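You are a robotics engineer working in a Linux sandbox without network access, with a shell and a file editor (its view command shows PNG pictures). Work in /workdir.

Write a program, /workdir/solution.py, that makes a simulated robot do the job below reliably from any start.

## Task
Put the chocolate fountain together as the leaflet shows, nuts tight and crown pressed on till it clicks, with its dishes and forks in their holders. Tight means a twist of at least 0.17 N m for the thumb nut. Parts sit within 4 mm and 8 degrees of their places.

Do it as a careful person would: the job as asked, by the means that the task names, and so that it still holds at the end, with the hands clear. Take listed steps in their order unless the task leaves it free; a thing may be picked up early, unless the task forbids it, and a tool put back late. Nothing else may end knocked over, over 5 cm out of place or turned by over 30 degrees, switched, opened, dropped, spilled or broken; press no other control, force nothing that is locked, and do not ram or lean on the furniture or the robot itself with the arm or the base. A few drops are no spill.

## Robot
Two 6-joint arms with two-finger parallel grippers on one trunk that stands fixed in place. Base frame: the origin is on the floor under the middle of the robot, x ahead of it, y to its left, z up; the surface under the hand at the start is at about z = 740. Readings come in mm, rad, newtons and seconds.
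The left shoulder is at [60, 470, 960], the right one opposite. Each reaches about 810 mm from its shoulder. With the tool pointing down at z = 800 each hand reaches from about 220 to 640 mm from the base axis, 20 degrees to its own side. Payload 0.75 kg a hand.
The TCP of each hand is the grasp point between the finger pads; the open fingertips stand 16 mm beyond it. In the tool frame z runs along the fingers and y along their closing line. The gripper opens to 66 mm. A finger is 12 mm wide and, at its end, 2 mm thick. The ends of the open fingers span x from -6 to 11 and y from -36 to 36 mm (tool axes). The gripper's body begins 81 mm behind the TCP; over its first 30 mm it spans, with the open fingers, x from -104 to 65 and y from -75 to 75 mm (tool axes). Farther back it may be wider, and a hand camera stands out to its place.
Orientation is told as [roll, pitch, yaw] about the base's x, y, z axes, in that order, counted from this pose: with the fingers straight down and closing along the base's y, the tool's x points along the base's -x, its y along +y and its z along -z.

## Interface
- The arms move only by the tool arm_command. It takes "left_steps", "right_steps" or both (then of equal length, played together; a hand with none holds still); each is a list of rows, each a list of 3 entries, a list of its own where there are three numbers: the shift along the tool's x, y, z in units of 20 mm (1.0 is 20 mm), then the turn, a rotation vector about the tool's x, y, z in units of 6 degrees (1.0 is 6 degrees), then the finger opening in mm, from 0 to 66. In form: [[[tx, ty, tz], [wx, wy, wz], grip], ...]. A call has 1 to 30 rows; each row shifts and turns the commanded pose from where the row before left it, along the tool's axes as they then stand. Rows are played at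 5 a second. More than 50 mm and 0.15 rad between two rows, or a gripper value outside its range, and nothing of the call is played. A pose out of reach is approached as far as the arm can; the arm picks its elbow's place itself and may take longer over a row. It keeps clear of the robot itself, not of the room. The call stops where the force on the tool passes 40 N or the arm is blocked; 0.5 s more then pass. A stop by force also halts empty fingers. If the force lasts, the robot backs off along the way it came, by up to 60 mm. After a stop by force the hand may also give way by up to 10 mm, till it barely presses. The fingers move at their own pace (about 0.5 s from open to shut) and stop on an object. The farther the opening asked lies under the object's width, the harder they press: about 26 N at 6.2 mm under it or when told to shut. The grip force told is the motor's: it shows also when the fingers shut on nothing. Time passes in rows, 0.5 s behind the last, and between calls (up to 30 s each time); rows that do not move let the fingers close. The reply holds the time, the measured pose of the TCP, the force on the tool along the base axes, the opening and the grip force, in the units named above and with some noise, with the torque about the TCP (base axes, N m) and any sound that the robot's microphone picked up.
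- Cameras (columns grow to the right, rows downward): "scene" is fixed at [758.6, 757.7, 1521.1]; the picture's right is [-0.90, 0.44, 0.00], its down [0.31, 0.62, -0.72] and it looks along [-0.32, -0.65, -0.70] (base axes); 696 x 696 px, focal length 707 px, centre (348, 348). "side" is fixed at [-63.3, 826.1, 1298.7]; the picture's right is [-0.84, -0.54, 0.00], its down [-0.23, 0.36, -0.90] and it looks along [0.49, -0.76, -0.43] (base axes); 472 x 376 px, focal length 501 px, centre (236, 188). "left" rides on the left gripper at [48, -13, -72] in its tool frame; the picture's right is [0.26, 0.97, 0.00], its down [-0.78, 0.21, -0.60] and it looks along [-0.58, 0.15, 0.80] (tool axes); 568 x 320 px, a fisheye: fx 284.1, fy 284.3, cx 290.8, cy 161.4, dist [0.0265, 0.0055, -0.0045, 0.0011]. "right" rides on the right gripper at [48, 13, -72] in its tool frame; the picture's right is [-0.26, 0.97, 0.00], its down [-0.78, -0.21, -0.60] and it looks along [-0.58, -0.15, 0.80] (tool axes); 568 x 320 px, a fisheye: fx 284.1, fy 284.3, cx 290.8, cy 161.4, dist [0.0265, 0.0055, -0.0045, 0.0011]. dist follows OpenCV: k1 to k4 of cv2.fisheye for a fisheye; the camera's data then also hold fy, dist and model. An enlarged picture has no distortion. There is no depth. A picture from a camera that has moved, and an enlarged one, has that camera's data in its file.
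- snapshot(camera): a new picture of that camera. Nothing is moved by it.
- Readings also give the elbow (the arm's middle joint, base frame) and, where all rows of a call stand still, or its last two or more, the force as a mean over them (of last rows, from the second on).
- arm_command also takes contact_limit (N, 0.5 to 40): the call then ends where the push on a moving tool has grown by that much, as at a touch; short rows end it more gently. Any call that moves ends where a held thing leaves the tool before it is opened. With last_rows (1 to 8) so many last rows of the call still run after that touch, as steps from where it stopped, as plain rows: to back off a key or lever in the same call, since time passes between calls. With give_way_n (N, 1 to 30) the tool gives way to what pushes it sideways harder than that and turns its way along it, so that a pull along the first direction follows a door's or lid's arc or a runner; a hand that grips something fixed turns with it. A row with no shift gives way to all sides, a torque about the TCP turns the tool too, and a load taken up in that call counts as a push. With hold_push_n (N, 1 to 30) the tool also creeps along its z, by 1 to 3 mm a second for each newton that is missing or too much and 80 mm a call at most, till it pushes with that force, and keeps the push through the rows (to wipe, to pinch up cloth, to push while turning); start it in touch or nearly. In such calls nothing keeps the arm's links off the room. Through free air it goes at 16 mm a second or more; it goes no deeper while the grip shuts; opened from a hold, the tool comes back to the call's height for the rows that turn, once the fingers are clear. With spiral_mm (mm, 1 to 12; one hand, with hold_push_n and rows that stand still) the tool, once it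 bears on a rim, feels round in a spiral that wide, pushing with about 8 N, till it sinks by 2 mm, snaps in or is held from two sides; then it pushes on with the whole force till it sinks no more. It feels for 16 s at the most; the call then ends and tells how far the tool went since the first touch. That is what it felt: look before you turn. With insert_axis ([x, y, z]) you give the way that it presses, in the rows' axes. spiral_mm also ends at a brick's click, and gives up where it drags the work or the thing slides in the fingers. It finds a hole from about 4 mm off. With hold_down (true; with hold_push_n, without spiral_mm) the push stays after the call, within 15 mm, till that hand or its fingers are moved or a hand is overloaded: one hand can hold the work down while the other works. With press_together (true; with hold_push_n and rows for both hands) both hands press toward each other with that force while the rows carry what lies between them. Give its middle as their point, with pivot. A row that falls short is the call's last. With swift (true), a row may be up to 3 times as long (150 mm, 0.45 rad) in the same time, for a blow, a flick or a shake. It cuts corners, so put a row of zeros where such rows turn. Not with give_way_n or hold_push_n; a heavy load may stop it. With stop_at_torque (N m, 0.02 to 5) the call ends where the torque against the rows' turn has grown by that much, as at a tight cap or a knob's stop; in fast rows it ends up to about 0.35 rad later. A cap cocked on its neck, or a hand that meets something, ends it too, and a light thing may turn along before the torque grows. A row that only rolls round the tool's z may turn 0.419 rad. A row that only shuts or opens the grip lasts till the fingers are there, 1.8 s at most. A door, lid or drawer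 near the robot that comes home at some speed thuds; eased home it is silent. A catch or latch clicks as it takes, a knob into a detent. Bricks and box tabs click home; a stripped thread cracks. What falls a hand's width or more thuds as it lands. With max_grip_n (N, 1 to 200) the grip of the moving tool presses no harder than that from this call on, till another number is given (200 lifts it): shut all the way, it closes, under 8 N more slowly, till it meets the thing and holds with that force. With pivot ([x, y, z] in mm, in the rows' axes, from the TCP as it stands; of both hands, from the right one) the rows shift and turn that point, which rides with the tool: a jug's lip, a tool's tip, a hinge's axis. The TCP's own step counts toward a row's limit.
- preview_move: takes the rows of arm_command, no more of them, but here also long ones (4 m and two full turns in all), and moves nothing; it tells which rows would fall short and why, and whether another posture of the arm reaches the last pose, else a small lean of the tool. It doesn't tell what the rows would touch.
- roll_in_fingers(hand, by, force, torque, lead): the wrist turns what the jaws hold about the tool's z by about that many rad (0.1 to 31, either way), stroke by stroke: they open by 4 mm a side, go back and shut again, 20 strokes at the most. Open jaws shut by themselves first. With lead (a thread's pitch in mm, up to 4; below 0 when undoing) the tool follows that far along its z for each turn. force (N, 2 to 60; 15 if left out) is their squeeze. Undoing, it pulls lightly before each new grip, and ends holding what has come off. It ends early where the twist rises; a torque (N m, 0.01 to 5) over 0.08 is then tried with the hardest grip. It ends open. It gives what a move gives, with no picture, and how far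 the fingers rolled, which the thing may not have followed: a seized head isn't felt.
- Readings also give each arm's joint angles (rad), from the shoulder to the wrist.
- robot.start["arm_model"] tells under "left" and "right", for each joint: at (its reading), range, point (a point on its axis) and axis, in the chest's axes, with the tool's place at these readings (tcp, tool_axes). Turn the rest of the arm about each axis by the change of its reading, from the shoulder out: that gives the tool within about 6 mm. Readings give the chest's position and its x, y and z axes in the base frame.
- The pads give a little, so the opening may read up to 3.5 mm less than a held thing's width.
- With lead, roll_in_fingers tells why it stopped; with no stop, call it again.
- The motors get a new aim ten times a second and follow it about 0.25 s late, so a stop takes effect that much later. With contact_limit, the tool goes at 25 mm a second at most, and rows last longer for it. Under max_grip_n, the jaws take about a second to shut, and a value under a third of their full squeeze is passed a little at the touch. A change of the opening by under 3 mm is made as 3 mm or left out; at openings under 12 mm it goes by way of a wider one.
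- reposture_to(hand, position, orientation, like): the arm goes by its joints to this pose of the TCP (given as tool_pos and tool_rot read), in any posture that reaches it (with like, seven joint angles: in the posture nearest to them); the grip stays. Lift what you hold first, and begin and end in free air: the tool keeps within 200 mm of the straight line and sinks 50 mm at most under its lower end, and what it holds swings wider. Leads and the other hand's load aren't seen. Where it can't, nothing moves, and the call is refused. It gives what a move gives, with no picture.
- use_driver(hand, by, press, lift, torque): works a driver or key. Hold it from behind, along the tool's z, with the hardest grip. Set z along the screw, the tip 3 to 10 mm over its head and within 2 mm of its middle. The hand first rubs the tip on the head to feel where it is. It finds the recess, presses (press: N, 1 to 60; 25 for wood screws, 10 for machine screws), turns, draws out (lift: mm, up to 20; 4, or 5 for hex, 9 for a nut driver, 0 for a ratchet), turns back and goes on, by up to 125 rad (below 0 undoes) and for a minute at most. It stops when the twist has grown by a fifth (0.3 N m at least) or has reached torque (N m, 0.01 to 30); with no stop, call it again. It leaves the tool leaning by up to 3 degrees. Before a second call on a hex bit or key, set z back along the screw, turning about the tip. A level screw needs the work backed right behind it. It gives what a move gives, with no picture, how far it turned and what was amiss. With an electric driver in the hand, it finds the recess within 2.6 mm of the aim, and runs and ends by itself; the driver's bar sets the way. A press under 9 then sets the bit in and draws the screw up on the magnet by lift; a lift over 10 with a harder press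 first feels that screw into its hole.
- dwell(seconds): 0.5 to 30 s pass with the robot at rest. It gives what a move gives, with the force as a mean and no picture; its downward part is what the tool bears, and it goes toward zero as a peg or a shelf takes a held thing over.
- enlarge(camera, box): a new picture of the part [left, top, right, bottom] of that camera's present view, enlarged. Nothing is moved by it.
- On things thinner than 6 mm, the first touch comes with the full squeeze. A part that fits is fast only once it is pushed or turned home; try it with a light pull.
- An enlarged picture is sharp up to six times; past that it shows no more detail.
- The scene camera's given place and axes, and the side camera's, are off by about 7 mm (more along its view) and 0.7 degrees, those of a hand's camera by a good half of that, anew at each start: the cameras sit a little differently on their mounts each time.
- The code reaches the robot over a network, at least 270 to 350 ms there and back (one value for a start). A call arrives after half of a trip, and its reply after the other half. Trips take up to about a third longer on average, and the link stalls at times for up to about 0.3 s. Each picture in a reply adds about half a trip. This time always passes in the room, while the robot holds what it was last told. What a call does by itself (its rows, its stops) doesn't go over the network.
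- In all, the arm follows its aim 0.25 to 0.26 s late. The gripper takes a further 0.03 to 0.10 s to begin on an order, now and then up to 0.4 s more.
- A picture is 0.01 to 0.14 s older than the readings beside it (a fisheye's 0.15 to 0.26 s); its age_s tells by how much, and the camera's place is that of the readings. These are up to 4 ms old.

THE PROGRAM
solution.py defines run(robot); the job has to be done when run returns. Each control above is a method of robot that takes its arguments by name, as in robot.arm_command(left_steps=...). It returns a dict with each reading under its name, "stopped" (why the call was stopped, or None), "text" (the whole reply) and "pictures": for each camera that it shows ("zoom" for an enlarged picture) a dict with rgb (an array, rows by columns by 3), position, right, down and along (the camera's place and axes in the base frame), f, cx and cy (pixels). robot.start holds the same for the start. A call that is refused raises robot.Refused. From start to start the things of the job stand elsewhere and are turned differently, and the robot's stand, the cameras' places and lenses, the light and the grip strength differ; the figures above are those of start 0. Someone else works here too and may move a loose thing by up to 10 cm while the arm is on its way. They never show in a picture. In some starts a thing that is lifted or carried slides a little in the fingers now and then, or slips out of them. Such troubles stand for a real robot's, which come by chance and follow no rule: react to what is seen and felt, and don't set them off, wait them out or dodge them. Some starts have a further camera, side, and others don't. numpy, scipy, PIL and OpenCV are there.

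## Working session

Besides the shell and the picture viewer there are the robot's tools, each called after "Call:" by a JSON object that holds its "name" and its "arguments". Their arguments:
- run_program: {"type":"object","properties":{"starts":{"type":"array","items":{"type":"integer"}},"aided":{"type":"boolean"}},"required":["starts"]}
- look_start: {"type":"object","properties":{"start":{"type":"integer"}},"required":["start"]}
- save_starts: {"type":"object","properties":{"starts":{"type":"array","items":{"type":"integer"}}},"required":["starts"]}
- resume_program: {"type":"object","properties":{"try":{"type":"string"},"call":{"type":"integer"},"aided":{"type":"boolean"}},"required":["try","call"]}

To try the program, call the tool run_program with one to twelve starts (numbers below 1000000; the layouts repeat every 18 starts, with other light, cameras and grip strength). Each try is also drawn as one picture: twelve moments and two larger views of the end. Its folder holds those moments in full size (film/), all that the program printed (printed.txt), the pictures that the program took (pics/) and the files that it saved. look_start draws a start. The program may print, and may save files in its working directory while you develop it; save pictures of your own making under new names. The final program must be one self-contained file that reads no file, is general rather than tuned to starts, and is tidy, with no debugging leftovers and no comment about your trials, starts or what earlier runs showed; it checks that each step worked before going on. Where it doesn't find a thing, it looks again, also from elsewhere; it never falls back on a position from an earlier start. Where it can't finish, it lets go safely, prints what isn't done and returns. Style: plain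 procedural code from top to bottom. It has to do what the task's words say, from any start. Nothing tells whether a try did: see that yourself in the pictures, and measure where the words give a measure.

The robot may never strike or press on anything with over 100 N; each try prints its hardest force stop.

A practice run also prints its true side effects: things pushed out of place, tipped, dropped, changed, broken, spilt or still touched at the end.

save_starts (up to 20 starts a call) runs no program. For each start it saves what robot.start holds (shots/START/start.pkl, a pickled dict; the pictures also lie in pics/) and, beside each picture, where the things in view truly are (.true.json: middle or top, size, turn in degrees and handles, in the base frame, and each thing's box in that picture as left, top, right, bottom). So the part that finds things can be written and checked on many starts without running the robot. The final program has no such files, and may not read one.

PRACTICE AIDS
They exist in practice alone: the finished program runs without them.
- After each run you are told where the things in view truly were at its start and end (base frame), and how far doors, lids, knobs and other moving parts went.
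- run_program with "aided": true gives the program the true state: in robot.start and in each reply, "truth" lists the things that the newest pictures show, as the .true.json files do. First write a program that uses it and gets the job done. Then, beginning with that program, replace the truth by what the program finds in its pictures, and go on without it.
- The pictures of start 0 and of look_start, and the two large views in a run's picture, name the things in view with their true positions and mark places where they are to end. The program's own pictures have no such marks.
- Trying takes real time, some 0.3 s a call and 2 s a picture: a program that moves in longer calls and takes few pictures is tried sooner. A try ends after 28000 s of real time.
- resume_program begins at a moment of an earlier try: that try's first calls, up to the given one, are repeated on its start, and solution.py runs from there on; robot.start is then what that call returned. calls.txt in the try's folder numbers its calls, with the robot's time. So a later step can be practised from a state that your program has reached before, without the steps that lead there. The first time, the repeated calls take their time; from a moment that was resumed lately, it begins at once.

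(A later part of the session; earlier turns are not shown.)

```bash
cd /workdir && for r in runs/047_*; do echo == $r; grep -E "TROUBLE|LEAN|lean" $r/log.txt | cut -c1-170 | tail -24; done | head -230
```

```text
== runs/047_start150
[2276] measure fork side o378 0.00 n0 [ 64.28 123.7   11.38] lean [-0.2   0.15] yaw -20.15
[2281] swing fork side o379 0.00 n0 [ 64.49 124.03  16.04] lean [-0.17  0.1 ] yaw -20.29
[2281] swing fork side o380 0.00 n0 [ 64.49 124.03  16.04] lean [-0.17  0.1 ] yaw -20.29
[2281] measure fork side o383 0.00 n0 [ 64.49 124.03  16.04] lean [-0.17  0.1 ] yaw -20.29
[2295] lean fork scene o384 0.80 n198 [ 66.06 121.96  13.22] lean [-2.73  3.02] yaw -20.22
[2295] lean fork left o385 0.80 n198 [ 66.06 121.96  13.22] lean [-2.73  3.02] yaw -20.22
[2295] lean fork side o386 0.80 n198 [ 66.06 121.96  13.22] lean [-2.73  3.02] yaw -20.22
[2300] close fork left o387 0.89 n108 [ 65.46 121.04  12.93] lean [-2.5  3.1] yaw -20.32
[2303] close fork left o388 0.88 n109 [ 65.35 121.03  12.01] lean [-2.41  3.12] yaw -20.36
[2312] swing fork side o389 0.00 n0 [ 63.79 122.62  14.  ] lean [0.09 0.02] yaw -20.28
[2312] swing fork side o390 0.00 n0 [ 63.79 122.62  14.  ] lean [0.09 0.02] yaw -20.28
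[2312] measure fork side o393 0.00 n0 [ 63.79 122.62  14.  ] lean [0.09 0.02] yaw -20.28
[2326] lean fork scene o394 0.89 n179 [ 65.29 122.71  12.21] lean [-3.43  1.39] yaw -21.29
[2326] lean fork left o395 0.89 n179 [ 65.29 122.71  12.21] lean [-3.43  1.39] yaw -21.29
[2326] lean fork side o396 0.89 n179 [ 65.29 122.71  12.21] lean [-3.43  1.39] yaw -21.29
[2332] close fork left o397 0.90 n106 [ 64.82 121.88  11.94] lean [-3.41  1.46] yaw -21.36
[2335] close fork left o398 0.90 n109 [ 64.99 121.69  12.18] lean [-3.45  1.43] yaw -21.30
[2344] swing fork side o399 0.00 n0 [ 63.32 123.36  14.76] lean [ 0.1  -0.12] yaw -21.53
[2344] swing fork side o400 0.00 n0 [ 63.32 123.36  14.76] lean [ 0.1  -0.12] yaw -21.53
[2344] measure fork side o403 0.00 n0 [ 63.32 123.36  14.76] lean [ 0.1  -0.12] yaw -21.53
[2358] lean fork scene o404 0.89 n194 [ 64.62 123.07  12.18] lean [-0.47  0.87] yaw -21.01
[2358] lean fork left o405 0.89 n194 [ 64.62 123.07  12.18] lean [-0.47  0.87] yaw -21.01
[2358] lean fork side o406 0.89 n194 [ 64.62 123.07  12.18] lean [-0.47  0.87] yaw -21.01
[2358] measure fork side o409 0.00 n0 [ 64.62 123.07  12.18] lean [-0.47  0.87] yaw -21.01
== runs/047_start152
[2323] BASE ['0.74', '0.74'] 697 [ 0.01 -0.05  0.  ] lean [-0. -0.] yaw -0.00
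[2323] lean fork scene o376 0.81 n197 [150.74 184.01   0.18] lean [-2.2  -4.39] yaw -0.42
[2323] lean fork side o377 0.81 n197 [150.74 184.01   0.18] lean [-2.2  -4.39] yaw -0.42
[2336] close fork left o378 0.86 n105 [150.28 181.92  -1.2 ] lean [-2.12 -4.39] yaw -0.44
[2339] close fork left o379 0.90 n110 [149.85 181.66  -1.32] lean [-2.07 -4.36] yaw -0.43
[2351] held fork left o380 0.91 n85 [152.15 182.13  50.33] lean [-0.21 -0.18] yaw -0.06
[2351] swing fork side o381 0.44 n51 [152.2  186.27  50.4 ] lean [ 0.46 -1.35] yaw -0.03
[2351] swing fork side o382 0.60 n48 [152.27 185.78  50.16] lean [ 0.13 -0.9 ] yaw -0.05
[2358] held fork left o383 0.83 n83 [ 65.05 123.56  68.66] lean [-0.28 -0.16] yaw -14.59
[2358] swing fork side o384 0.53 n46 [ 62.62 123.76  68.48] lean [-0.26 -0.25] yaw -14.59
[2358] swing fork side o385 0.61 n45 [ 67.06 124.64  68.83] lean [-0.46  0.52] yaw -14.60
[2358] measure fork scene o386 0.00 n0 [ 67.06 124.64  68.83] lean [-0.46  0.52] yaw -14.60
[2358] measure fork left o387 0.42 n83 [ 66.28 122.91  68.46] lean [0.   0.55] yaw -14.60
[2367] swing fork side o389 0.73 n45 [ 64.21 125.69  55.97] lean [ 0.02 -0.13] yaw -14.94
[2367] measure fork scene o390 0.00 n0 [ 64.21 125.69  55.97] lean [ 0.02 -0.13] yaw -14.94
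[2367] measure fork left o391 0.52 n82 [ 63.72 124.8   56.29] lean [-0.62 -0.38] yaw -14.95
[2379] swing fork side o393 0.68 n35 [ 64.53 123.67  11.28] lean [ 0.12 -0.31] yaw -14.74
[2379] measure fork scene o394 0.00 n0 [ 64.53 123.67  11.28] lean [ 0.12 -0.31] yaw -14.74
[2386] swing fork side o397 0.64 n38 [ 65.02 123.51  13.34] lean [-0.2   0.26] yaw -14.62
[2386] measure fork scene o398 0.00 n0 [ 65.02 123.51  13.34] lean [-0.2   0.26] yaw -14.62
[2399] lean fork scene o401 0.56 n210 [ 63.34 123.27  11.97] lean [-0.84  0.09] yaw -14.77
[2399] lean fork left o402 0.56 n210 [ 63.34 123.27  11.97] lean [-0.84  0.09] yaw -14.77
[2399] lean fork side o403 0.56 n210 [ 63.34 123.27  11.97] lean [-0.84  0.09] yaw -14.77
[2399] measure fork scene o404 0.55 n48 [ 64.12 123.07  12.14] lean [-0.76  0.05] yaw -14.77
== runs/047_start155
[2282] swing fork side o340 0.89 n47 [-64.68 122.57  11.92] lean [ 0.74 -0.07] yaw -0.22
[2282] measure fork scene o341 0.00 n0 [-64.68 122.57  11.92] lean [ 0.74 -0.07] yaw -0.22
[2288] swing fork scene o344 0.84 n48 [-64.09 120.96  16.31] lean [0.37 0.34] yaw -0.07
[2288] swing fork side o345 0.84 n48 [-64.09 120.96  16.31] lean [0.37 0.34] yaw -0.07
[2288] measure fork scene o346 0.00 n0 [-64.09 120.96  16.31] lean [0.37 0.34] yaw -0.07
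[2302] lean fork scene o349 0.72 n303 [-64.17 124.81  13.12] lean [ 2.01 -0.69] yaw -0.12
[2302] lean fork left o350 0.72 n303 [-64.17 124.81  13.12] lean [ 2.01 -0.69] yaw -0.12
[2302] lean fork side o351 0.72 n303 [-64.17 124.81  13.12] lean [ 2.01 -0.69] yaw -0.12
[2317] BASE ['0.80', '0.80'] 672 [0.02 0.   0.  ] lean [-0. -0.] yaw 0.01
[2317] lean fork scene o355 0.90 n208 [188.39 152.15   0.81] lean [-2.69 -4.26] yaw -8.71
[2317] lean fork side o356 0.90 n208 [188.39 152.15   0.81] lean [-2.69 -4.26] yaw -8.71
[2332] close fork left o357 0.89 n107 [188.66 150.94  -0.49] lean [-2.67 -4.33] yaw -8.71
[2335] close fork left o358 0.94 n108 [188.35 151.3   -0.66] lean [-2.67 -4.38] yaw -8.73
[2350] held fork left o359 0.93 n91 [189.1  149.28  51.86] lean [0.02 0.13] yaw -8.73
[2350] swing fork scene o360 0.93 n40 [189.51 150.27  51.88] lean [ 0.17 -0.21] yaw -8.72
[2358] held fork left o361 0.79 n92 [ 61.93 122.98  63.8 ] lean [ 0.21 -0.46] yaw -29.98
[2358] swing fork scene o362 0.94 n35 [ 64.07 125.13  63.83] lean [ 0.27 -1.13] yaw -29.97
[2366] swing fork scene o366 0.90 n31 [ 65.7  124.48  56.2 ] lean [ 0.01 -0.12] yaw -30.05
[2378] swing fork scene o370 0.61 n12 [ 63.33 131.86  13.24] lean [ 0.18 -3.62] yaw -29.74
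[2385] swing fork scene o374 0.57 n27 [ 64.   123.53  13.43] lean [-0.07  1.11] yaw -29.87
[2385] swing fork scene o375 0.70 n27 [ 62.12 124.92  13.75] lean [-0.09  1.09] yaw -29.87
[2400] lean fork scene o379 0.72 n289 [ 63.5  124.77  13.24] lean [-0.33  0.44] yaw -29.94
[2400] lean fork left o380 0.72 n289 [ 63.5  124.77  13.24] lean [-0.33  0.44] yaw -29.94
[2400] lean fork side o381 0.72 n289 [ 63.5  124.77  13.24] lean [-0.33  0.44] yaw -29.94
== runs/047_start156
[2633] lean fork left o392 0.85 n162 [-64.16 123.6   11.41] lean [-0.1   0.59] yaw -59.27
[2633] lean fork side o393 0.85 n162 [-64.16 123.6   11.41] lean [-0.1   0.59] yaw -59.27
[2633] measure fork scene o394 0.00 n0 [-64.16 123.6   11.41] lean [-0.1   0.59] yaw -59.27
[2647] BASE ['0.78', '0.78'] 624 [ 0.02  0.07 -0.  ] lean [-0. -0.] yaw 0.00
[2647] lean fork scene o397 0.90 n201 [193.48 150.38   0.18] lean [-2.81 -4.  ] yaw -6.59
[2647] lean fork side o398 0.90 n201 [193.48 150.38   0.18] lean [-2.81 -4.  ] yaw -6.59
[2661] close fork left o399 0.87 n105 [193.74 150.42  -0.96] lean [-2.82 -4.2 ] yaw -6.65
[2664] close fork left o400 0.86 n111 [195.08 149.22  -2.65] lean [-2.82 -4.1 ] yaw -6.70
[2680] held fork left o401 0.87 n95 [194.89 148.28  48.79] lean [0.09 0.17] yaw -6.71
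[2690] swing fork scene o402 0.85 n144 [-134.51  227.74  105.93] lean [0.67 0.01] yaw 45.08
[2690] swing fork side o403 0.85 n144 [-134.51  227.74  105.93] lean [0.67 0.01] yaw 45.08
[2704] held fork left o404 0.86 n98 [ 67.97 126.47  68.63] lean [-0.19 -0.11] yaw -35.67
[2721] measure fork scene o411 0.00 n0 [ 65.12 122.51  11.98] lean [-0.1   0.22] yaw -34.90
[2726] measure fork scene o414 0.00 n0 [ 64.39 124.14  14.34] lean [-0.06  0.03] yaw -34.91
[2737] lean fork scene o417 0.79 n167 [ 64.59 122.8   12.58] lean [-1.22  2.75] yaw -35.44
[2737] lean fork left o418 0.79 n167 [ 64.59 122.8   12.58] lean [-1.22  2.75] yaw -35.44
[2737] lean fork side o419 0.79 n167 [ 64.59 122.8   12.58] lean [-1.22  2.75] yaw -35.44
[2742] close fork left o420 0.81 n106 [ 64.82 122.26  11.78] lean [-1.36  2.62] yaw -35.49
[2746] close fork left o421 0.86 n109 [ 64.61 122.24  11.78] lean [-1.37  2.48] yaw -35.55
[2754] measure fork scene o422 0.00 n0 [ 63.54 123.13  15.59] lean [0.13 0.12] yaw -35.55
[2766] lean fork scene o425 0.79 n159 [ 64.36 123.17  11.86] lean [ 1.85 -1.47] yaw -36.20
[2766] lean fork left o426 0.79 n159 [ 64.36 123.17  11.86] lean [ 1.85 -1.47] yaw -36.20
[2766] lean fork side o427 0.79 n159 [ 64.36 123.17  11.86] lean [ 1.85 -1.47] yaw -36.20
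[2766] measure fork scene o428 0.00 n0 [ 64.36 123.17  11.86] lean [ 1.85 -1.47] yaw -36.20
== runs/047_start159
[2250] BASE ['0.77', '0.77'] 682 [ 0.02 -0.01  0.  ] lean [-0. -0.] yaw 0.00
[2250] lean fork scene o375 0.90 n206 [161.22 173.49   0.39] lean [-2.27 -4.48] yaw -3.72
[2250] lean fork side o376 0.90 n206 [161.22 173.49   0.39] lean [-2.27 -4.48] yaw -3.72
[2262] close fork left o377 0.86 n104 [160.9  172.05  -0.44] lean [-2.24 -4.57] yaw -3.72
[2266] close fork left o378 0.91 n110 [161.27 172.49   0.19] lean [-2.29 -4.69] yaw -3.85
[2279] held fork left o379 0.93 n78 [161.84 170.59  56.39] lean [-0.04  0.52] yaw -3.56
[2287] swing fork scene o380 0.86 n96 [-133.09  230.26  110.86] lean [-0.15 -0.07] yaw 54.98
[2287] swing fork side o381 0.86 n96 [-133.09  230.26  110.86] lean [-0.15 -0.07] yaw 54.98
[2302] held fork left o382 0.80 n79 [ 65.34 125.85  66.01] lean [-0.49 -0.45] yaw -25.21
[2302] swing fork scene o383 0.00 n0 [ 65.34 125.85  66.01] lean [-0.49 -0.45] yaw -25.21
[2302] swing fork scene o384 0.00 n0 [ 65.34 125.85  66.01] lean [-0.49 -0.45] yaw -25.21
[2302] measure fork scene o385 0.00 n0 [ 65.34 125.85  66.01] lean [-0.49 -0.45] yaw -25.21
[2310] swing fork scene o388 0.00 n0 [ 63.75 123.46  56.69] lean [-0.02 -0.02] yaw -25.19
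[2310] swing fork scene o389 0.00 n0 [ 63.75 123.46  56.69] lean [-0.02 -0.02] yaw -25.19
[2310] measure fork scene o390 0.00 n0 [ 63.75 123.46  56.69] lean [-0.02 -0.02] yaw -25.19
[2320] swing fork scene o393 0.00 n0 [ 65.66 122.49  12.09] lean [-0.11  0.2 ] yaw -24.73
[2320] swing fork scene o394 0.00 n0 [ 65.66 122.49  12.09] lean [-0.11  0.2 ] yaw -24.73
[2320] measure fork scene o395 0.00 n0 [ 65.66 122.49  12.09] lean [-0.11  0.2 ] yaw -24.73
[2326] swing fork scene o398 0.00 n0 [ 63.94 124.1   14.34] lean [ 0.07 -0.17] yaw -24.73
[2326] swing fork scene o399 0.00 n0 [ 63.94 124.1   14.34] lean [ 0.07 -0.17] yaw -24.73
[2326] measure fork scene o400 0.00 n0 [ 63.94 124.1   14.34] lean [ 0.07 -0.17] yaw -24.73
[2340] lean fork scene o403 0.69 n187 [ 65.36 123.65  13.08] lean [-2.25 -1.38] yaw -24.44
[2340] lean fork left o404 0.69 n187 [ 65.36 123.65  13.08] lean [-2.25 -1.38] yaw -24.44
[2340] lean fork side o405 0.69 n187 [ 65.36 123.65  13.08] lean [-2.25 -1.38] yaw -24.44
== runs/047_start161
[2465] close fork left o396 0.85 n111 [-132.    237.15    3.3 ] lean [-10.72  56.28] yaw 10.62
[2474] held fork left o397 0.85 n89 [-131.02  235.77   53.05] lean [-10.27  56.36] yaw 10.18
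[2474] swing fork scene o398 0.91 n101 [-131.16  235.59   56.89] lean [-10.55  56.31] yaw 10.76
[2474] swing fork side o399 0.91 n101 [-131.16  235.59   56.89] lean [-10.55  56.31] yaw 10.76
[2489] held fork left o400 0.83 n87 [ 61.19 123.39  64.17] lean [ 0.46 -0.21] yaw -175.91
[2489] measure fork scene o401 0.24 n10 [ 60.23 123.81  63.92] lean [ 0.3  -0.14] yaw -175.91
[2495] measure fork scene o404 0.23 n15 [ 65.07 125.58  56.96] lean [-0.09  0.13] yaw -175.03
[2504] measure fork scene o407 0.37 n24 [ 65.67 122.73  11.74] lean [-0.06  0.57] yaw -174.61
[2509] measure fork scene o410 0.34 n23 [ 64.47 123.51  16.57] lean [-0.06  0.24] yaw -174.75
[2523] lean fork scene o413 0.65 n255 [ 63.36 125.74  11.22] lean [ 2.03 -4.41] yaw -174.84
[2523] lean fork left o414 0.65 n255 [ 63.36 125.74  11.22] lean [ 2.03 -4.41] yaw -174.84
[2523] lean fork side o415 0.65 n255 [ 63.36 125.74  11.22] lean [ 2.03 -4.41] yaw -174.84
[2528] close fork left o416 0.87 n106 [ 63.23 125.64  11.16] lean [ 2.07 -4.31] yaw -174.85
[2532] close fork left o417 0.91 n109 [ 62.84 125.57  11.86] lean [ 2.1  -4.13] yaw -174.91
[2540] measure fork scene o418 0.41 n23 [ 64.07 123.24  16.21] lean [-0.49  0.08] yaw -174.91
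[2554] lean fork scene o421 0.66 n184 [ 65.25 121.34  13.37] lean [-3.73  5.22] yaw -175.78
[2554] lean fork left o422 0.66 n184 [ 65.25 121.34  13.37] lean [-3.73  5.22] yaw -175.78
[2554] lean fork side o423 0.66 n184 [ 65.25 121.34  13.37] lean [-3.73  5.22] yaw -175.78
[2559] close fork left o424 0.85 n104 [ 64.83 120.3   12.47] lean [-3.41  5.25] yaw -175.52
[2562] close fork left o425 0.87 n109 [ 64.96 119.71  12.24] lean [-3.37  5.23] yaw -175.55
[2571] measure fork scene o426 0.34 n19 [ 64.53 123.09  16.27] lean [ 0.06 -0.06] yaw -175.64
[2582] lean fork scene o429 0.67 n197 [ 64.01 124.24  10.55] lean [ 0.25 -0.59] yaw -175.52
[2582] lean fork left o430 0.67 n197 [ 64.01 124.24  10.55] lean [ 0.25 -0.59] yaw -175.52
[2582] lean fork side o431 0.67 n197 [ 64.01 124.24  10.55] lean [ 0.25 -0.59] yaw -175.52
== runs/047_start542
[2187] swing fork scene o273 0.97 n60 [-63.6  123.78  57.32] lean [0.01 0.06] yaw -95.09
[2199] swing fork scene o276 0.92 n39 [-63.43 125.61  12.33] lean [-0.02 -0.65] yaw -94.88
[2204] swing fork scene o279 0.93 n42 [-62.59 125.43  15.03] lean [-0.11 -0.32] yaw -94.94
[2218] lean fork scene o282 0.83 n209 [-64.28 124.34  11.45] lean [-0.3  -0.35] yaw -94.83
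[2218] lean fork left o283 0.83 n209 [-64.28 124.34  11.45] lean [-0.3  -0.35] yaw -94.83
[2228] BASE ['0.77', '0.77'] 409 [-0.    0.01 -0.  ] lean [ 0. -0.] yaw -0.00
[2228] lean fork scene o286 0.87 n142 [151.88 183.32   0.1 ] lean [-2.12 -4.14] yaw -0.57
[2240] close fork left o287 0.87 n106 [152.1  183.78  -1.21] lean [-2.23 -4.37] yaw -0.58
[2244] close fork left o288 0.92 n112 [152.2  183.64  -0.55] lean [-2.23 -4.44] yaw -0.50
[2257] held fork left o289 0.93 n94 [151.36 181.92  50.91] lean [-0.29  0.04] yaw -0.70
[2257] swing fork scene o290 0.82 n86 [150.4  183.01  51.47] lean [-0.1 -0.2] yaw -0.70
[2264] held fork left o291 0.81 n91 [ 63.44 124.95  67.5 ] lean [-0.21  0.13] yaw -14.86
[2264] swing fork scene o292 0.83 n75 [ 62.61 124.33  67.07] lean [-0.19  0.03] yaw -14.86
[2264] measure fork left o294 0.55 n81 [ 63.29 126.09  67.3 ] lean [-0.    0.29] yaw -14.86
[2271] swing fork scene o295 0.85 n75 [ 64.52 124.09  59.06] lean [0.06 0.26] yaw -14.88
[2282] swing fork scene o298 0.71 n60 [ 64.21 124.78  12.44] lean [ 0.29 -0.86] yaw -14.64
[2287] swing fork scene o301 0.79 n64 [ 64.21 124.07  13.56] lean [-0.03 -0.12] yaw -14.89
[2300] lean fork scene o304 0.82 n232 [ 64.07 123.71  11.65] lean [-2.56  1.13] yaw -14.53
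[2300] lean fork left o305 0.82 n232 [ 64.07 123.71  11.65] lean [-2.56  1.13] yaw -14.53
[2305] close fork left o306 0.87 n102 [ 64.18 124.01  11.51] lean [-2.64  1.1 ] yaw -14.50
[2308] close fork left o307 0.86 n110 [ 63.89 123.59  11.52] lean [-2.5   1.19] yaw -14.60
[2319] swing fork scene o308 0.77 n64 [ 63.04 122.33  14.6 ] lean [-0.15  0.63] yaw -14.56
[2330] lean fork scene o311 0.82 n234 [ 64.68 124.35  11.41] lean [ 0.2  -0.29] yaw -14.72
[2330] lean fork left o312 0.82 n234 [ 64.68 124.35  11.41] lean [ 0.2  -0.29] yaw -14.72
== runs/047_start544
[34] MOUNT left [0.94 0.94 0.94 0.94 0.77 0.72 0.63 0.72 0.74 0.77] [-2.43 -1.1   3.29] lean [-0.55 -0.17] yaw 0.19
[74] MOUNT right [0.92 0.92 0.92 0.72 0.72 0.72 0.69 0.69 0.69 0.57] [ 5.81  0.35 -4.1 ] lean [-0.97  0.48] yaw 0.12
[105] MOUNT right [0.94 0.94 0.8  0.8  0.8  0.8  0.94 0.8  0.8  0.8 ] [-0.02 -0.01 -0.19] lean [-0.18  0.15] yaw -0.07
[136] MOUNT right [0.95 0.95 0.79 0.79 0.79 0.95 0.79 0.79 0.79 0.79] [ 0.03 -0.02  0.  ] lean [-0.02  0.04] yaw -0.03
== runs/047_start547
[1968] held fork left o234 0.83 n89 [-64.3  122.68  64.45] lean [0.16 0.15] yaw -0.16
[1968] swing fork scene o235 0.90 n118 [-65.78 122.65  65.03] lean [0.38 0.18] yaw -0.16
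[1975] swing fork scene o238 0.91 n119 [-64.47 123.73  57.92] lean [-0.07 -0.04] yaw -0.01
[1984] swing fork scene o241 0.89 n109 [-64.27 122.98  12.35] lean [0.65 0.04] yaw -0.11
[1989] swing fork scene o244 0.89 n108 [-63.98 123.55  13.82] lean [ 0.56 -0.03] yaw -0.19
[2001] lean fork scene o247 0.78 n233 [-65.1  123.92  11.04] lean [ 0.44 -0.13] yaw 0.17
[2001] lean fork left o248 0.78 n233 [-65.1  123.92  11.04] lean [ 0.44 -0.13] yaw 0.17
[2015] BASE ['0.80', '0.80'] 416 [ 0.03 -0.02 -0.  ] lean [-0. -0.] yaw 0.00
[2015] lean fork scene o251 0.88 n140 [163.59 170.68   0.07] lean [-2.39 -4.3 ] yaw -3.45
[2028] close fork left o252 0.86 n103 [163.88 170.54  -0.77] lean [-2.43 -4.41] yaw -3.45
[2032] close fork left o253 0.90 n109 [163.65 170.48  -0.56] lean [-2.4  -4.44] yaw -3.42
[2044] held fork left o254 0.89 n88 [163.88 169.74  52.03] lean [0.07 0.2 ] yaw -3.29
[2044] swing fork scene o255 0.74 n70 [162.68 171.67  52.9 ] lean [ 0.59 -0.51] yaw -3.28
[2050] held fork left o256 0.78 n88 [ 60.68 122.66  65.53] lean [ 0.12 -0.15] yaw -20.11
[2050] swing fork scene o257 0.73 n30 [ 59.82 122.54  65.52] lean [ 0.16 -0.28] yaw -20.10
[2058] swing fork scene o260 0.78 n32 [ 63.01 122.06  58.09] lean [-0.13  0.54] yaw -20.12
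[2068] swing fork scene o263 0.51 n8 [ 63.29 122.88  11.46] lean [ 0.04 -0.11] yaw -19.93
[2068] swing fork scene o264 0.51 n8 [ 63.29 122.88  11.46] lean [ 0.04 -0.11] yaw -19.93
[2068] measure fork scene o265 0.12 n20 [ 66.16 121.63  11.5 ] lean [-0.08  0.45] yaw -19.94
[2073] swing fork scene o267 0.59 n5 [ 61.87 121.54  13.44] lean [0.05 0.67] yaw -19.68
[2073] swing fork scene o268 0.35 n10 [ 58.01 142.38  14.69] lean [ 2.16 -6.88] yaw -19.37
[2073] measure fork scene o269 0.52 n8 [ 63.05 124.04  13.46] lean [ 0.31 -0.11] yaw -19.67
[2087] lean fork scene o271 0.80 n237 [ 63.28 124.95  11.18] lean [-0.01 -0.29] yaw -19.74
[2087] lean fork left o272 0.80 n237 [ 63.28 124.95  11.18] lean [-0.01 -0.29] yaw -19.74
== runs/047_start550
[1940] BASE ['0.82', '0.82'] 412 [-0.   -0.01 -0.  ] lean [-0.  0.] yaw 0.00
[1940] lean fork scene o241 0.86 n131 [176.09  92.41  -0.  ] lean [2.54 3.93] yaw -5.17
[1940] lean fork scene o242 0.74 n129 [175.97  92.3   -0.01] lean [3.03 4.39] yaw -5.38
[1960] close fork left o243 0.85 n89 [176.    91.58   0.08] lean [2.99 4.2 ] yaw -5.24
[1963] close fork left o244 0.90 n93 [175.55  91.37   0.11] lean [3.03 4.17] yaw -5.19
[1974] held fork left o245 0.89 n64 [177.92  91.59  54.76] lean [-0.46  0.1 ] yaw -5.25
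[1974] swing fork scene o246 0.80 n115 [174.05  94.01  55.26] lean [0.63 0.09] yaw -5.26
[1984] held fork left o247 0.79 n67 [-63.18 117.38  69.07] lean [-0.03  1.09] yaw 0.14
[2011] lean fork scene o256 0.69 n222 [-64.93 123.51  13.16] lean [2.63 0.4 ] yaw -0.03
[2011] lean fork left o257 0.69 n222 [-64.93 123.51  13.16] lean [2.63 0.4 ] yaw -0.03
[2025] BASE ['0.82', '0.82'] 410 [ 0.01 -0.03 -0.  ] lean [-0.  0.] yaw -0.00
[2025] lean fork scene o260 0.80 n139 [183.29 153.78   0.09] lean [-2.6  -4.14] yaw -6.02
[2037] close fork left o261 0.84 n89 [183.36 152.84  -0.31] lean [-2.61 -4.18] yaw -6.02
[2040] close fork left o262 0.84 n100 [183.13 152.94  -0.01] lean [-2.6  -4.21] yaw -6.03
[2053] held fork left o263 0.86 n65 [183.91 152.16  47.72] lean [-0.08 -0.33] yaw -5.67
[2053] swing fork scene o264 0.32 n100 [180.55 153.43  47.83] lean [ 0.39 -1.15] yaw -5.66
[2053] swing fork scene o265 0.90 n93 [181.68 153.06  47.49] lean [-0.36  0.09] yaw -5.67
[2059] held fork left o266 0.87 n69 [ 64.07 125.48  67.91] lean [ 0.01 -0.23] yaw -30.10
[2059] swing fork scene o267 0.79 n79 [ 64.59 126.77  68.02] lean [ 0.05 -0.57] yaw -30.10
[2065] swing fork scene o270 0.83 n78 [ 63.4  125.45  56.68] lean [ 0.09 -0.35] yaw -29.69
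[2075] swing fork scene o273 0.79 n64 [ 63.93 123.96  10.95] lean [-0.08 -0.24] yaw -30.05
[2079] swing fork scene o276 0.82 n69 [ 63.42 123.55  17.  ] lean [-0.25  0.25] yaw -30.25
[2088] lean fork scene o279 0.76 n225 [ 64.25 124.68  12.11] lean [ 0.91 -1.96] yaw -30.32
[2088] lean fork left o280 0.76 n225 [ 64.25 124.68  12.11] lean [ 0.91 -1.96] yaw -30.32
```

```bash
cd /workdir && cat src/80_handling.py src/70_grasps.py
```

```text
# ---------------------------------------------------------------- taking hold

def accept(thing, best):
    """Take a fit as a thing's pose; a thing that was not found is forgotten."""
    if best is None or best["found"] < 0.5 or best["count"] < 15:
        forget(thing)
        raise Trouble("the %s is not where it was" % thing["name"])
    thing["pose"] = best["pose"]


def lean_fit(views, thing, start, share=1.0):
    """The best fit of a slender thing that leans in its hole, within a share of its play from a pose."""
    leans = [(as_turn(e), share * SLENDER[thing["name"]]) for e in (EX, EY)]
    return seek(views, thing, start, leans, [1.5, 1.5, 0.7, 2 * RAD, 2 * RAD, 8 * RAD], 1.0, carry(start, EZ * 18), 6)


def find_lean(thing, hands=()):
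    """Find how a slender thing leans in its hole; tells whether it was seen."""
    start = upright(carry(thing["pose"], EZ * 18) - EZ * 18, yaw_of(thing["pose"]))
    views = views_of(extent(thing, 25, start), hands)
    if thing["name"] == "auger":
        start = best_yaw(views[0], thing, start)
    best = lean_fit(views, thing, start)
    for v in views: note("lean", thing, v, best)  # dev
    seen = best["found"] > 0.5 and best["count"] > 15
    thing["lean doubt"] = best["cov"] if seen else None
    if seen:
        thing["pose"] = best["pose"]
    return seen


def look_from_above(thing):
    """Find with the nearer hand's camera how a bowl or a tower is turned, or how a nut lies."""
    name, middle = thing["name"], carry(thing["pose"], SHAPES[thing["name"]]["middle"])
    view = look(hand_over(middle, 170 if name == "nut" else 290), extent(thing, 20))
    if name == "nut":
        fits = [nut_fit(view, thing, patch) for patch in grey_patches(view, thing)]
        best = min(fits, key=lambda f: norm(carry(f["pose"], SHAPES[name]["middle"]) - middle), default=None)
    else:
        best = seek([view], thing, thing["pose"], across(12), standing_spread(name), shape=dict(SHAPES[name], lines=[]))
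        best = seek([view], thing, best_yaw(view, thing, best["pose"]), across(2), standing_spread(name), tries=1)
    if best: note("above", thing, view, best)  # dev
    accept(thing, best)


def slender_fit(view, thing, doubt):
    """Fit a slender thing to a hand's view, which tells little of its depth, keeping to the lean seen before if that fits."""
    pose, known, fits = thing["pose"], thing.get("lean doubt"), []
    moves = [(as_shift(unit(np.cross(EZ, pose[:3, 3] - view["pose"][:3, 3]))), 0.6 * doubt), (as_shift(EZ), 0.6 * doubt)]
    if known is not None:
        spread = known + np.diag([2.5, 2.5, 2, 0.3 * RAD, 0.3 * RAD, 1e-4]) ** 2
        for shape in (SHAPES[thing["name"]], dict(SHAPES[thing["name"]], lines=[])):
            fits.append(seek([view], thing, pose, moves, spread, 1.0, carry(pose, EZ * 18), shape=shape))
            if fits[-1]["found"] > 0.65:
                return fits[-1]
    thing["lean doubt"] = None
    fits += [lean_fit([view], thing, start, doubt / 12) for start in [pose] + [f["pose"] for f in fits[-1:]]]
    return max(fits, key=lambda f: f["found"])


def look_closely(hand, thing, doubt):
    """Find a thing anew with the camera of a hand that is about to take it."""
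    view, name = look(hand, extent(thing, doubt)), thing["name"]
    if is_tipped(thing):
        best = seek([view], thing, thing["pose"], across(doubt), [3, 3, 1.5] + [(4 if name == "nut" else 1.5) * RAD] * 3)
    elif name in SLENDER:
        best = slender_fit(view, thing, doubt)
    else:
        best = seek([view], thing, thing["pose"], across(doubt) + [(as_turn(EZ), 6 * RAD)] * (name in TWOFOLD), standing_spread(name))
    note("close", thing, view, best)
    accept(thing, best)


def grip_spread(tool, slide, pivot):
    """How a held thing may sit between the pads: it slides and pivots in their plane, and hardly moves otherwise."""
    axes = np.kron(np.eye(2), tool[:3, :3])
    return axes @ np.diag(np.array([slide, 0.6, slide, 2 * RAD, pivot, 2 * RAD]) ** 2) @ axes.T


def is_holding(hand):
    return arms[hand]["width"] > max(KINDS[arms[hand]["holds"]["name"]]["width"] - 8, 0.6)


def find_in_hand(hand):
    """Find how the held thing sits between the fingers now; tells whether it was seen. Of a fork's swing its hand sees too little."""
    thing, tool = arms[hand]["holds"], tool_pose(hand)
    view, name = look(hand, extent(thing, 20)), thing["name"]
    best, near = {"pose": thing["pose"], "found": -1}, (4, 0 if name == "fork" else 10, 6)
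    for stage, (slide, pivot, droop) in enumerate((near, (12, 24, 16), near)):
        axes = [(as_shift(tool[:3, 0]), slide), (as_shift(tool[:3, 2]), slide), (as_turn(tool[:3, 1]), pivot * RAD)]
        if name == "bowl":
            axes[:1] = [(as_turn(tool[:3, 0]), droop * RAD), (as_turn(tool[:3, 2]), 6 * RAD)]
        start, spread = best["pose"] if stage == 2 else thing["pose"], grip_spread(tool, 2, 4 * RAD if pivot else 0.4 * RAD)
        tried = seek([view], thing, start, axes, spread, 2 + slide // 12, carry(tool, PAD), 3 + slide // 4)
        note("held", thing, view, tried)
        if tried["found"] > best["found"] + 0.05:
            best = tried
        if best["found"] > 0.65:
            break
    if not is_holding(hand):
        lose(hand)
        raise Trouble("the %s has slipped out of the %s hand" % (name, hand))
    if best["found"] > 0.4:
        thing["pose"], thing["in hand"] = best["pose"], inverse(tool) @ best["pose"]
    return best["found"] > 0.4


def side_on(camera, tool):
    """How squarely a camera looks at the plane in which a held thing can swing, from 0 to 1."""
    return abs(unit((tool[:2, 3] - camera["pose"][:2, 3])) @ tool[:2, 1])


def find_swing(hand):
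    """Find from the fixed cameras how a held fork has swung between the pads; tells whether they show it."""
    fork, tool = arms[hand]["holds"], tool_pose(hand)
    views = [view for view in views_of(extent(fork, 35)) if side_on(view, tool) > 0.45]
    axes = np.kron(np.eye(2), tool[:3, :3])
    spread = axes @ np.diag(np.array([1.2, 1.2, 1.2, 0.3 * RAD, 2 * RAD, 0.3 * RAD]) ** 2) @ axes.T
    for far, off in ((9, 0), (24, 4)) if views else ():
        moves = [(as_turn(tool[:3, 1]), far * RAD), (as_shift(tool[:3, 1]), 2 + off / 2), (as_shift(np.cross(tool[:3, 1], EZ)), off)]
        best = seek(views, fork, fork["pose"], moves, spread, 1.0, carry(tool, PAD), 5)
        for v in views: note("swing", fork, v, best)  # dev
        if best["found"] > 0.6:
            if tool[:3, 1] @ best["cov"][3:, 3:] @ tool[:3, 1] < (0.9 * RAD) ** 2:
                fork["pose"], fork["in hand"] = best["pose"], inverse(tool) @ best["pose"]
                return True
            break
    return False


def show_fork(hand):
    """Hold a fork where a fixed camera shows its swing."""
    fork, fixed = arms[hand]["holds"], [camera for camera in cameras.values() if camera.get("known")]
    for x, y in ((-130, 230), (-170, 90), (-60, 330)):
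        if find_swing(hand):
            return
        spot, grasp = frame((x, y * SIDE[hand], 110)), inverse(fork["in hand"])
        tools = [turned(spot, EZ * yaw) @ grasp for yaw in KINDS["fork"]["yaws"]]
        costs = costs_round(hand, fork, spot, grasp, 0, arms[hand]["width"]) - [8 * max(side_on(c, M) for c in fixed) for M in tools]
        if costs.min() < CRAMPED / 2:
            travel(hand, angles_for(hand, tools[costs.argmin()]))


def lift(hand):
    """Raise the held thing; one that leans in a hole is stood upright first, since it would jam."""
    thing, start = arms[hand]["holds"], tool_pose(hand)
    M = start
    if thing["name"] in SLENDER and not is_tipped(thing):
        M = shifted(turned(M, swing(thing["pose"][:3, 2], EZ), carry(thing["pose"], EZ * 18)), EZ)
        glide(hand, M, 4, free=False)
    glide(hand, shifted(M, EZ * RISE), 6, free=False)
    if tool_pose(hand)[2, 3] < start[2, 3] + RISE / 2 or not find_in_hand(hand) and thing["name"] == "bowl":
        glide(hand, start, 6, free=False)
        let_go(hand)
        raise Trouble("the %s does not come up with the hand" % thing["name"])


def take(hand, thing, grasp):
    """Close in on a thing while looking at it, and grip it."""
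    spec = KINDS[thing["name"]]
    travel(hand, angles_for(hand, backed(thing["pose"] @ grasp, STAND_OFF)), spec["opening"])
    look_closely(hand, thing, 12)
    glide(hand, backed(thing["pose"] @ grasp, 24))
    look_closely(hand, thing, 4)
    M = thing["pose"] @ grasp
    glide(hand, backed(M, 8), 6)
    settle(hand, backed(M, 8), 1.2, tries=2)
    glide(hand, M, 4, free=False)
    settle(hand, M, 2, tries=1)
    width = grip_at(hand, 0)
    say('miss', miss_of(hand, M, TIP)[0], 'width', width)
    if abs(width - spec["width"] + 1) > 4.5:
        grip_at(hand, spec["opening"])
        raise Trouble("the %s hand has missed the %s" % (hand, thing["name"]))
    thing["in hand"] = inverse(tool_pose(hand)) @ thing["pose"]
    arms[hand]["holds"] = thing


def let_go(hand):
    """Open the fingers and draw the hand back along them."""
    thing = arms[hand]["holds"]
    arms[hand]["holds"] = None
    grip_at(hand, release_opening(thing))
    glide(hand, backed(tool_pose(hand), STAND_OFF), 8)


# ---------------------------------------------------------------- choosing a grasp

PAD, CORNER, BITE = np.array([3.4, 0, 8.0]), np.array([8.04, 0, 15.7]), np.array([3.4, 0, 11.5])
STAND_OFF, RISE, CRAMPED = 70, 50, 100


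def pinch(tilt, low, aside=0.0):
    """The tool's pose in a thing's frame: the pads on its axis, or aside of it, and the fingertips down to a height."""
    R = tool_axes(0, tilt * RAD)
    return frame(np.append(EY[:2] * aside - (R @ PAD)[:2], low - (R @ CORNER)[2]), R)


def kind(width, opening, low, tilts, spare_tilts, asides=(0,), step=15):
    """A thing's width where it is gripped, how far to open, its usual and its spare grasps, and their turns about its axis."""
    usual, spare = ([pinch(*grasp) for grasp in itertools.product(some, low, asides)] for some in (tilts, spare_tilts))
    return {"width": width, "opening": opening, "grasps": usual, "spare": spare, "yaws": np.arange(0, 360, step) * RAD}


KINDS = {
    "bowl": kind(2.7, 26, [22.5], (0, 15, 30), (-15, 45), (93.7, -93.7)),
    "tower": kind(26.9, 60, [143], (35, 45, 55, 25), (65, 75)),
    "nut": kind(24.4, 36, [5.5], [34], (20, 5)),
    "auger": kind(12.7, 40, [174], (70, 65, 75, 60), (50, 85)),
    "large tier": kind(45, 66, [23.5], (55, 58, 52), (35, 15)),
    "medium tier": kind(39, 62, [23.5], (50, 55, 45), (30, 10)),
    "small tier": kind(34, 58, [23.5], (50, 55, 45), (30, 10)),
    "crown": kind(38.5, 62, [15], (50, 55, 45), (60, 70, 25)),
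    "dish": kind(51, 66, [15], (0, 15, 30), (45, 55)),
    "fork": kind(11.7, 32, [130], (45, 58), (70, 82), step=5),
}
KINDS["fork"]["grasps"] += [pinch(65, 144), pinch(70, 144)]


def backed(M, by):
    return M @ frame((0, 0, -by))


def awkwardness(hand, M, rise, opening, blocks):
    """A cost of a tool pose with the way in along the fingers and the way up; infinite where a joint or the room runs out."""
    if M[2, 2] > 0.1:
        return np.inf
    poses = [M, backed(M, STAND_OFF / 2), backed(M, STAND_OFF), shifted(M, EZ * rise / 2), shifted(M, EZ * rise)]
    points, angles, margin, space = hand_points(hand, opening), [], np.inf, np.inf
    for pose in poses:
        angles.append(angles_for(hand, pose))
        margin = min(margin, within_range(angles[-1]))
        space = min(space, clearance(hand, angles[-1], points, blocks)) if margin > -0.06 else -np.inf
        if space < -1.5:
            return np.inf
    cost = 3 * np.exp(-margin / 0.15) + 4 * np.exp(-space / 8) + 0.25 * abs(angles[0][3]) + 0.15 * abs(angles[0][5])
    return cost + CRAMPED * (margin < 0 or space < 1.5)


def costs_round(hand, thing, pose, grasp, rise, opening, axis=EZ):
    """The cost of a grasp of a thing at a pose, for each turn about an axis through its middle."""
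    blocks, middle = obstacles(hand, [thing], other_arm=False), carry(pose, SHAPES[thing["name"]]["middle"])
    poses = [turned(pose @ grasp, axis * yaw, middle) for yaw in KINDS[thing["name"]]["yaws"]]
    return np.array([awkwardness(hand, M, rise, opening, blocks) for M in poses])


def has_fallen(thing):
    """Whether a thing is tipped or has come to rest on top of something."""
    return is_tipped(thing) or thing["pose"][2, 3] > (TRAY_TOP if thing["name"] == "fork" else 0) + 5


def grasps_for(thing):
    """A thing's grasps; for a fallen one always the spare ones too, and shallower and rolled-over ones, counted from its lowest side."""
    spec, R = KINDS[thing["name"]], thing["pose"][:3, :3]
    if not has_fallen(thing):
        return spec["grasps"] + spec["spare"] * thing.get("spare grasps", False)
    lowest = upright((0, 0, 0), np.arctan2(-R[2, 1], -R[2, 0]))
    rolls = [np.eye(4)] + [turned(np.eye(4), EZ * np.pi, PAD)] * int(SHAPES[thing["name"]]["middle"][2] > 50)
    return [lowest @ backed(grasp, by) @ roll for by in (0, 5) for roll in rolls for grasp in spec["grasps"] + spec["spare"]]


def plan_carry(hand, thing, goal, descent):
    """The easiest way for a hand to take a thing to a goal: its cost, the grasp and the goal."""
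    spec, best = KINDS[thing["name"]], (CRAMPED, None, goal)
    for rank, grasp in enumerate(grasps_for(thing)):
        take = costs_round(hand, thing, thing["pose"], grasp, RISE, spec["opening"], thing["pose"][:3, 2]) + 0.12 * rank
        if take.min() >= best[0]:
            continue
        leave = costs_round(hand, thing, goal, grasp, descent, release_opening(thing))
        costs = take + (np.minimum(leave, np.roll(leave, len(leave) // 2)) if thing["name"] in TWOFOLD else leave.min())
        if costs.min() < best[0]:
            best = (costs.min(), upright((0, 0, 0), spec["yaws"][costs.argmin()]) @ grasp, goal)
    return best


def release_opening(thing):
    return min(KINDS[thing["name"]]["width"] + (7 if thing["name"] == "nut" else 15), 66)


def plan_righting(hand, nut, goal):
    """The easiest way to take a tipped nut across its rim and set it down so that it falls flat, upper face up."""
    middle, axis = carry(nut["pose"], SHAPES["nut"]["middle"]), nut["pose"][:3, 2]
    axis = axis * np.sign(axis @ [-0.3, 0, 1])
    lean, best = np.arccos(axis[2]), (CRAMPED, None, goal)
    blocks = obstacles(hand, [nut], other_arm=False)
    for way, tilt, out in itertools.product((1, -1), (28, 20, 14), (0, 3)):
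        left = max(lean - (tilt + 36) * RAD, 0)
        down = turned(nut["pose"], unit(np.cross(axis, EZ)) * (lean - left), middle)
        down = shifted(down, goal[:3, 3] + EZ * (8 * np.cos(left) + 13.2 * np.sin(left)) - middle)
        R = tool_axes(np.arctan2(-way * axis[1], -way * axis[0]), way * tilt * RAD)
        M = frame(middle + out * axis - R @ BITE, R)
        cost = awkwardness(hand, M, RISE, KINDS["nut"]["opening"], blocks) + 2 * left
        if cost < best[0]:
            cost += costs_round(hand, nut, down, inverse(nut["pose"]) @ M, RISE, release_opening(nut)).min()
            best = min(best, (cost, inverse(nut["pose"]) @ M, down), key=lambda plan: plan[0])
    return best


def free_spots(thing):
    """Poses where a thing could be parked: empty holes for a slender one, else free places on the mat, first between the arms."""
    name = thing["name"]
    if name in SLENDER:
        return empty_holes(name, thing)
    blocks, rated = np.vstack([bulk_of(t) for t in things if t is not thing]), []
    blocks[:, 5] = -1e4
    radius = norm(thing_points(thing)[:, :2], axis=1).max()
    for p in move_grid((EX, 180, 20), (EY, 440, 20)):
        space = min(distances(p[None] + 5 * EZ, blocks).min() - radius, 70)
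        if space > 12 and MAT_EDGE + 18 < p[0] - radius and p[0] + radius / 2 < 174 and abs(p[1]) + radius / 2 < 489:
            rated.append((norm(p - [-160, 0, 0]) - 4 * space + 500 * (space < 22), p))
    places = []
    for _, p in sorted(rated, key=lambda r: r[0]):
        if len(places) < 12 and all(norm(p - other) > 45 for other in places):
            places.append(p)
    return [upright(p, yaw_of(thing["pose"]) + yaw * RAD) for p in places for yaw in ((0, 60, 120) if name in TWOFOLD else [0])]


def plan_direct(thing, goal, descent):
    """The cost, grasp, goal and hand of the easiest way to get a thing to a goal."""
    if is_tipped(thing) and thing["name"] in TWOFOLD + ("nut",):
        return (CRAMPED,)
    return min([(*plan_carry(hand, thing, goal, descent), hand) for hand in HANDS], key=lambda plan: plan[0])


def plan_relay(thing, goal, descent):
    """The like for a first move to a spot from where a hand can take the thing on to the goal."""
    plans, righting = [(CRAMPED,)], thing["name"] == "nut" and is_tipped(thing)
    for spot in free_spots(thing):
        if norm((spot - goal)[:3, 3]) < 15 or len(plans) > 4:
            continue
        pose, thing["pose"] = thing["pose"], spot
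        onward = plan_direct(thing, goal, descent)[0]
        thing["pose"] = pose
        for hand in HANDS if onward < CRAMPED else ():
            cost, *way = plan_righting(hand, thing, spot) if righting else plan_carry(hand, thing, spot, RISE)
            if cost < CRAMPED:
                plans.append((cost + onward, *way, hand))
    return min(plans, key=lambda plan: plan[0])
```

```bash
cd /workdir && for r in runs/047_*; do echo == $r $(tail -1 $r/log.txt | cut -c1-40); grep -E "TROUBLE" $r/log.txt | cut -c1-130; done; echo; for s in 542 554; do grep -B7 "missed the auger" runs/047_start$s/log.txt | cut -c1-150; done
```

```text
== runs/047_start150 [2373] CHECKPOINT 14 call 1189
== runs/047_start152 [2412] CHECKPOINT 14 call 1191
[1586] TROUBLE the small tier is not where it was
[1992] TROUBLE the fork is not seen in its place
== runs/047_start155 [2413] CHECKPOINT 14 call 1225
[726] TROUBLE the left nut is not seen on its stud
[1740] TROUBLE the crown is not where it was
[1766] TROUBLE the crown is not where it was
== runs/047_start156 [2781] CHECKPOINT 14 call 1343
[737] TROUBLE the left nut is not seen on its stud
[2074] TROUBLE the fork does not come up with the hand
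[2319] TROUBLE no hand can bring the fork to its place
== runs/047_start159 [2352] CHECKPOINT 14 call 1194
[177] TROUBLE the left arm was stopped in row 1 (left hand): the held thing left the tool; the commanded pose is now the measured 
== runs/047_start161 [2594] CHECKPOINT 14 call 1301
[121] TROUBLE the bowl is not where it was
[2226] TROUBLE the left arm was stopped in row 1 (left hand): the held thing left the tool; the commanded pose is now the measured
== runs/047_start542 [2340] CHECKPOINT 14 call 1107
[1289] TROUBLE the right hand has missed the auger
[1905] TROUBLE the fork is not seen in its place
== runs/047_start544 [136] CLEARING get_bearings the right ar
== runs/047_start547 [2099] CHECKPOINT 14 call 974
== runs/047_start550 [2099] CHECKPOINT 14 call 1034
[255] TROUBLE the nut is not where it was
== runs/047_start554 [2413] CHECKPOINT 14 call 1115
[1202] TROUBLE the right hand has missed the auger
[1448] TROUBLE the small tier is not where it was
[2048] TROUBLE the fork is not seen in its place
== runs/047_start556 [2040] CHECKPOINT 14 call 939

[1257] CHECKPOINT 03 call 587
[1257] BASE ['0.77', '0.77'] 487 [ 0.04  0.02 -0.  ] lean [-0. -0.] yaw 0.00
[1257] lean auger scene o107 0.56 n412 [152.38 -57.07  -0.09] lean [0.22 0.25] yaw -7.85
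[1257] PLAN auger right direct False [152.38 -57.07  -0.09] [-0.6   1.07 76.02]
[1273] close auger right o108 0.75 n169 [151.6  -57.73  -0.69] lean [0.18 0.21] yaw -5.98
[1276] close auger right o109 0.73 n249 [151.95 -57.6    0.02] lean [0.25 0.2 ] yaw -4.69
[1288] miss [ 1.76 -1.19 21.07] width 0.0
[1289] TROUBLE the right hand has missed the auger
[1170] CHECKPOINT 03 call 543
[1170] BASE ['0.85', '0.85'] 417 [ 0.01 -0.02  0.  ] lean [-0. -0.] yaw -0.00
[1170] lean auger scene o98 0.58 n294 [154.72 -73.93   0.14] lean [0.16 0.09] yaw 14.76
[1170] PLAN auger right direct False [154.72 -73.93   0.14] [ 0.01  0.66 75.67]
[1186] close auger right o99 0.68 n169 [154.88 -73.83   0.33] lean [0.16 0.12] yaw 13.27
[1189] close auger right o100 0.76 n183 [154.6  -73.77   0.1 ] lean [0.07 0.17] yaw 13.14
[1201] miss [-0.55  0.22 12.12] width 0.0
[1202] TROUBLE the right hand has missed the auger
```

```bash
cd /workdir && for s in 542 554 152; do grep -B6 -A8 "fork is not seen in its place" runs/047_start$s/log.txt | cut -c1-140; echo; done
```

```text
[1892] MEASURED fork [-0.97 -0.97 -1.17] [0.02 0.06] [3, 1]
[1905] lean fork scene o213 0.44 n191 [  64.76 -126.45   12.59] lean [-1.82  4.  ] yaw 10.44
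[1905] lean fork right o214 0.44 n191 [  64.76 -126.45   12.59] lean [-1.82  4.  ] yaw 10.44
[1905] measure fork scene o215 0.19 n126 [  62.26 -124.74   13.44] lean [0.21 0.01] yaw 9.87
[1905] measure fork right o216 0.15 n68 [  63.8  -124.76   12.17] lean [-0.01  0.22] yaw 9.87
[1905] MEASURED fork [-0.03 -0.82  0.63] [0.   0.21] [-1, -1]
[1905] TROUBLE the fork is not seen in its place
[1905]   at ('left', array([ 0.25, -0.46,  1.85, -0.  ,  1.5 ,  0.  ]), array([-195.65,  508.03,  361.3 ]), array([0. , 0.3, 0.3]), 66.0) ('
[1916] BASE ['0.76', '0.76'] 414 [-0.01 -0.   -0.  ] lean [ 0. -0.] yaw -0.01
[1922] lean fork scene o217 0.75 n239 [  65.41 -123.19   11.75] lean [-1.6   2.73] yaw 0.21
[1922] lean fork right o218 0.75 n239 [  65.41 -123.19   11.75] lean [-1.6   2.73] yaw 0.21
[1931] lean fork scene o219 0.81 n127 [  65.53 -123.27   11.8 ] lean [-2.14  1.78] yaw 0.05
[1931] PLAN fork right direct False [  65.53 -123.27   11.8 ] [  64. -124.   12.]
[1943] close fork right o220 0.87 n104 [  65.37 -122.38   12.62] lean [-2.11  1.84] yaw 0.02
[1947] close fork right o221 0.86 n108 [  65.54 -122.43   12.62] lean [-2.08  1.97] yaw -0.03

[2048] lean fork scene o257 0.12 n122 [-64.3  126.79  13.21] lean [-0.74 -7.44] yaw -110.28
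[2048] lean fork left o258 0.12 n122 [-64.3  126.79  13.21] lean [-0.74 -7.44] yaw -110.28
[2048] measure fork scene o259 0.20 n49 [-63.49 123.92  13.42] lean [ 0.08 -0.18] yaw -110.04
[2048]   scene fails left 0.1607070289189776 37
[2048] measure fork left o260 0.02 n67 [-64.64 124.27  12.45] lean [-0.08 -0.13] yaw -110.04
[2048] MEASURED fork [-0.41  0.33  1.11] [-0.04 -0.12] [-1, -1]
[2048] TROUBLE the fork is not seen in its place
[2048]   at ('left', array([-0.23,  0.67,  1.62, -1.36,  1.51,  2.31]), array([-35.48, 203.42, 180.04]), array([ 0.7, -0.9, -1.4]), 26.7) ('
[2060] BASE ['0.83', '0.83'] 360 [-0.    0.01  0.  ] lean [-0. -0.] yaw -0.00
[2068] lean fork scene o261 0.17 n241 [-63.71 121.49  12.2 ] lean [1.67 8.52] yaw 0.67
[2068] lean fork left o262 0.17 n241 [-63.71 121.49  12.2 ] lean [1.67 8.52] yaw 0.67
[2073] lean fork scene o263 0.17 n244 [-63.49 123.25  12.02] lean [0.54 2.58] yaw 0.07
[2073] lean fork left o264 0.17 n244 [-63.49 123.25  12.02] lean [0.54 2.58] yaw 0.07
[2090] TILE fork [-64.47 124.17   0.  ] ['0.69 n144', '0.67 n144', '0.61 n152'] [302, 303]
[2112] fallen fork left o265 0.64 n239 [-136.72   84.17    2.56] lean [21.3  53.16] yaw -21.01

[1992] lean fork right o275 0.49 n248 [  64.29 -125.36   12.27] lean [-2.7  5.8] yaw 19.71
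[1992] lean fork side o276 0.49 n248 [  64.29 -125.36   12.27] lean [-2.7  5.8] yaw 19.71
[1992] measure fork scene o277 0.13 n131 [  63.9  -124.29   13.27] lean [-0.08 -0.09] yaw 19.94
[1992] measure fork right o278 0.20 n77 [  64.98 -124.74   12.12] lean [-0.22 -0.05] yaw 19.94
[1992] measure fork side o279 0.32 n58 [  64.92 -122.99   13.18] lean [0.22 0.22] yaw 19.94
[1992] MEASURED fork [-0.1   0.27  0.81] [ 0.02 -0.04] [-1, -1]
[1992] TROUBLE the fork is not seen in its place
[1992]   at ('left', array([ 0.25, -0.46,  1.85, -0.  ,  1.5 , -0.  ]), array([-194.22,  509.45,  359.51]), array([ 0.2,  0.1, -0.4]), 66.0)
[2006] BASE ['0.74', '0.74'] 721 [ 0.01 -0.02  0.  ] lean [-0. -0.] yaw -0.01
[2013] lean fork scene o280 0.59 n300 [  64.51 -124.69   12.17] lean [-2.92  2.29] yaw -0.56
[2013] lean fork right o281 0.59 n300 [  64.51 -124.69   12.17] lean [-2.92  2.29] yaw -0.56
[2013] lean fork side o282 0.59 n300 [  64.51 -124.69   12.17] lean [-2.92  2.29] yaw -0.56
[2023] lean fork scene o283 0.78 n184 [  64.43 -124.6    12.41] lean [-2.89  2.32] yaw -0.62
[2023] lean fork side o284 0.78 n184 [  64.43 -124.6    12.41] lean [-2.89  2.32] yaw -0.62
[2023] PLAN fork right direct False [  64.43 -124.6    12.41] [  64. -124.   12.]
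```

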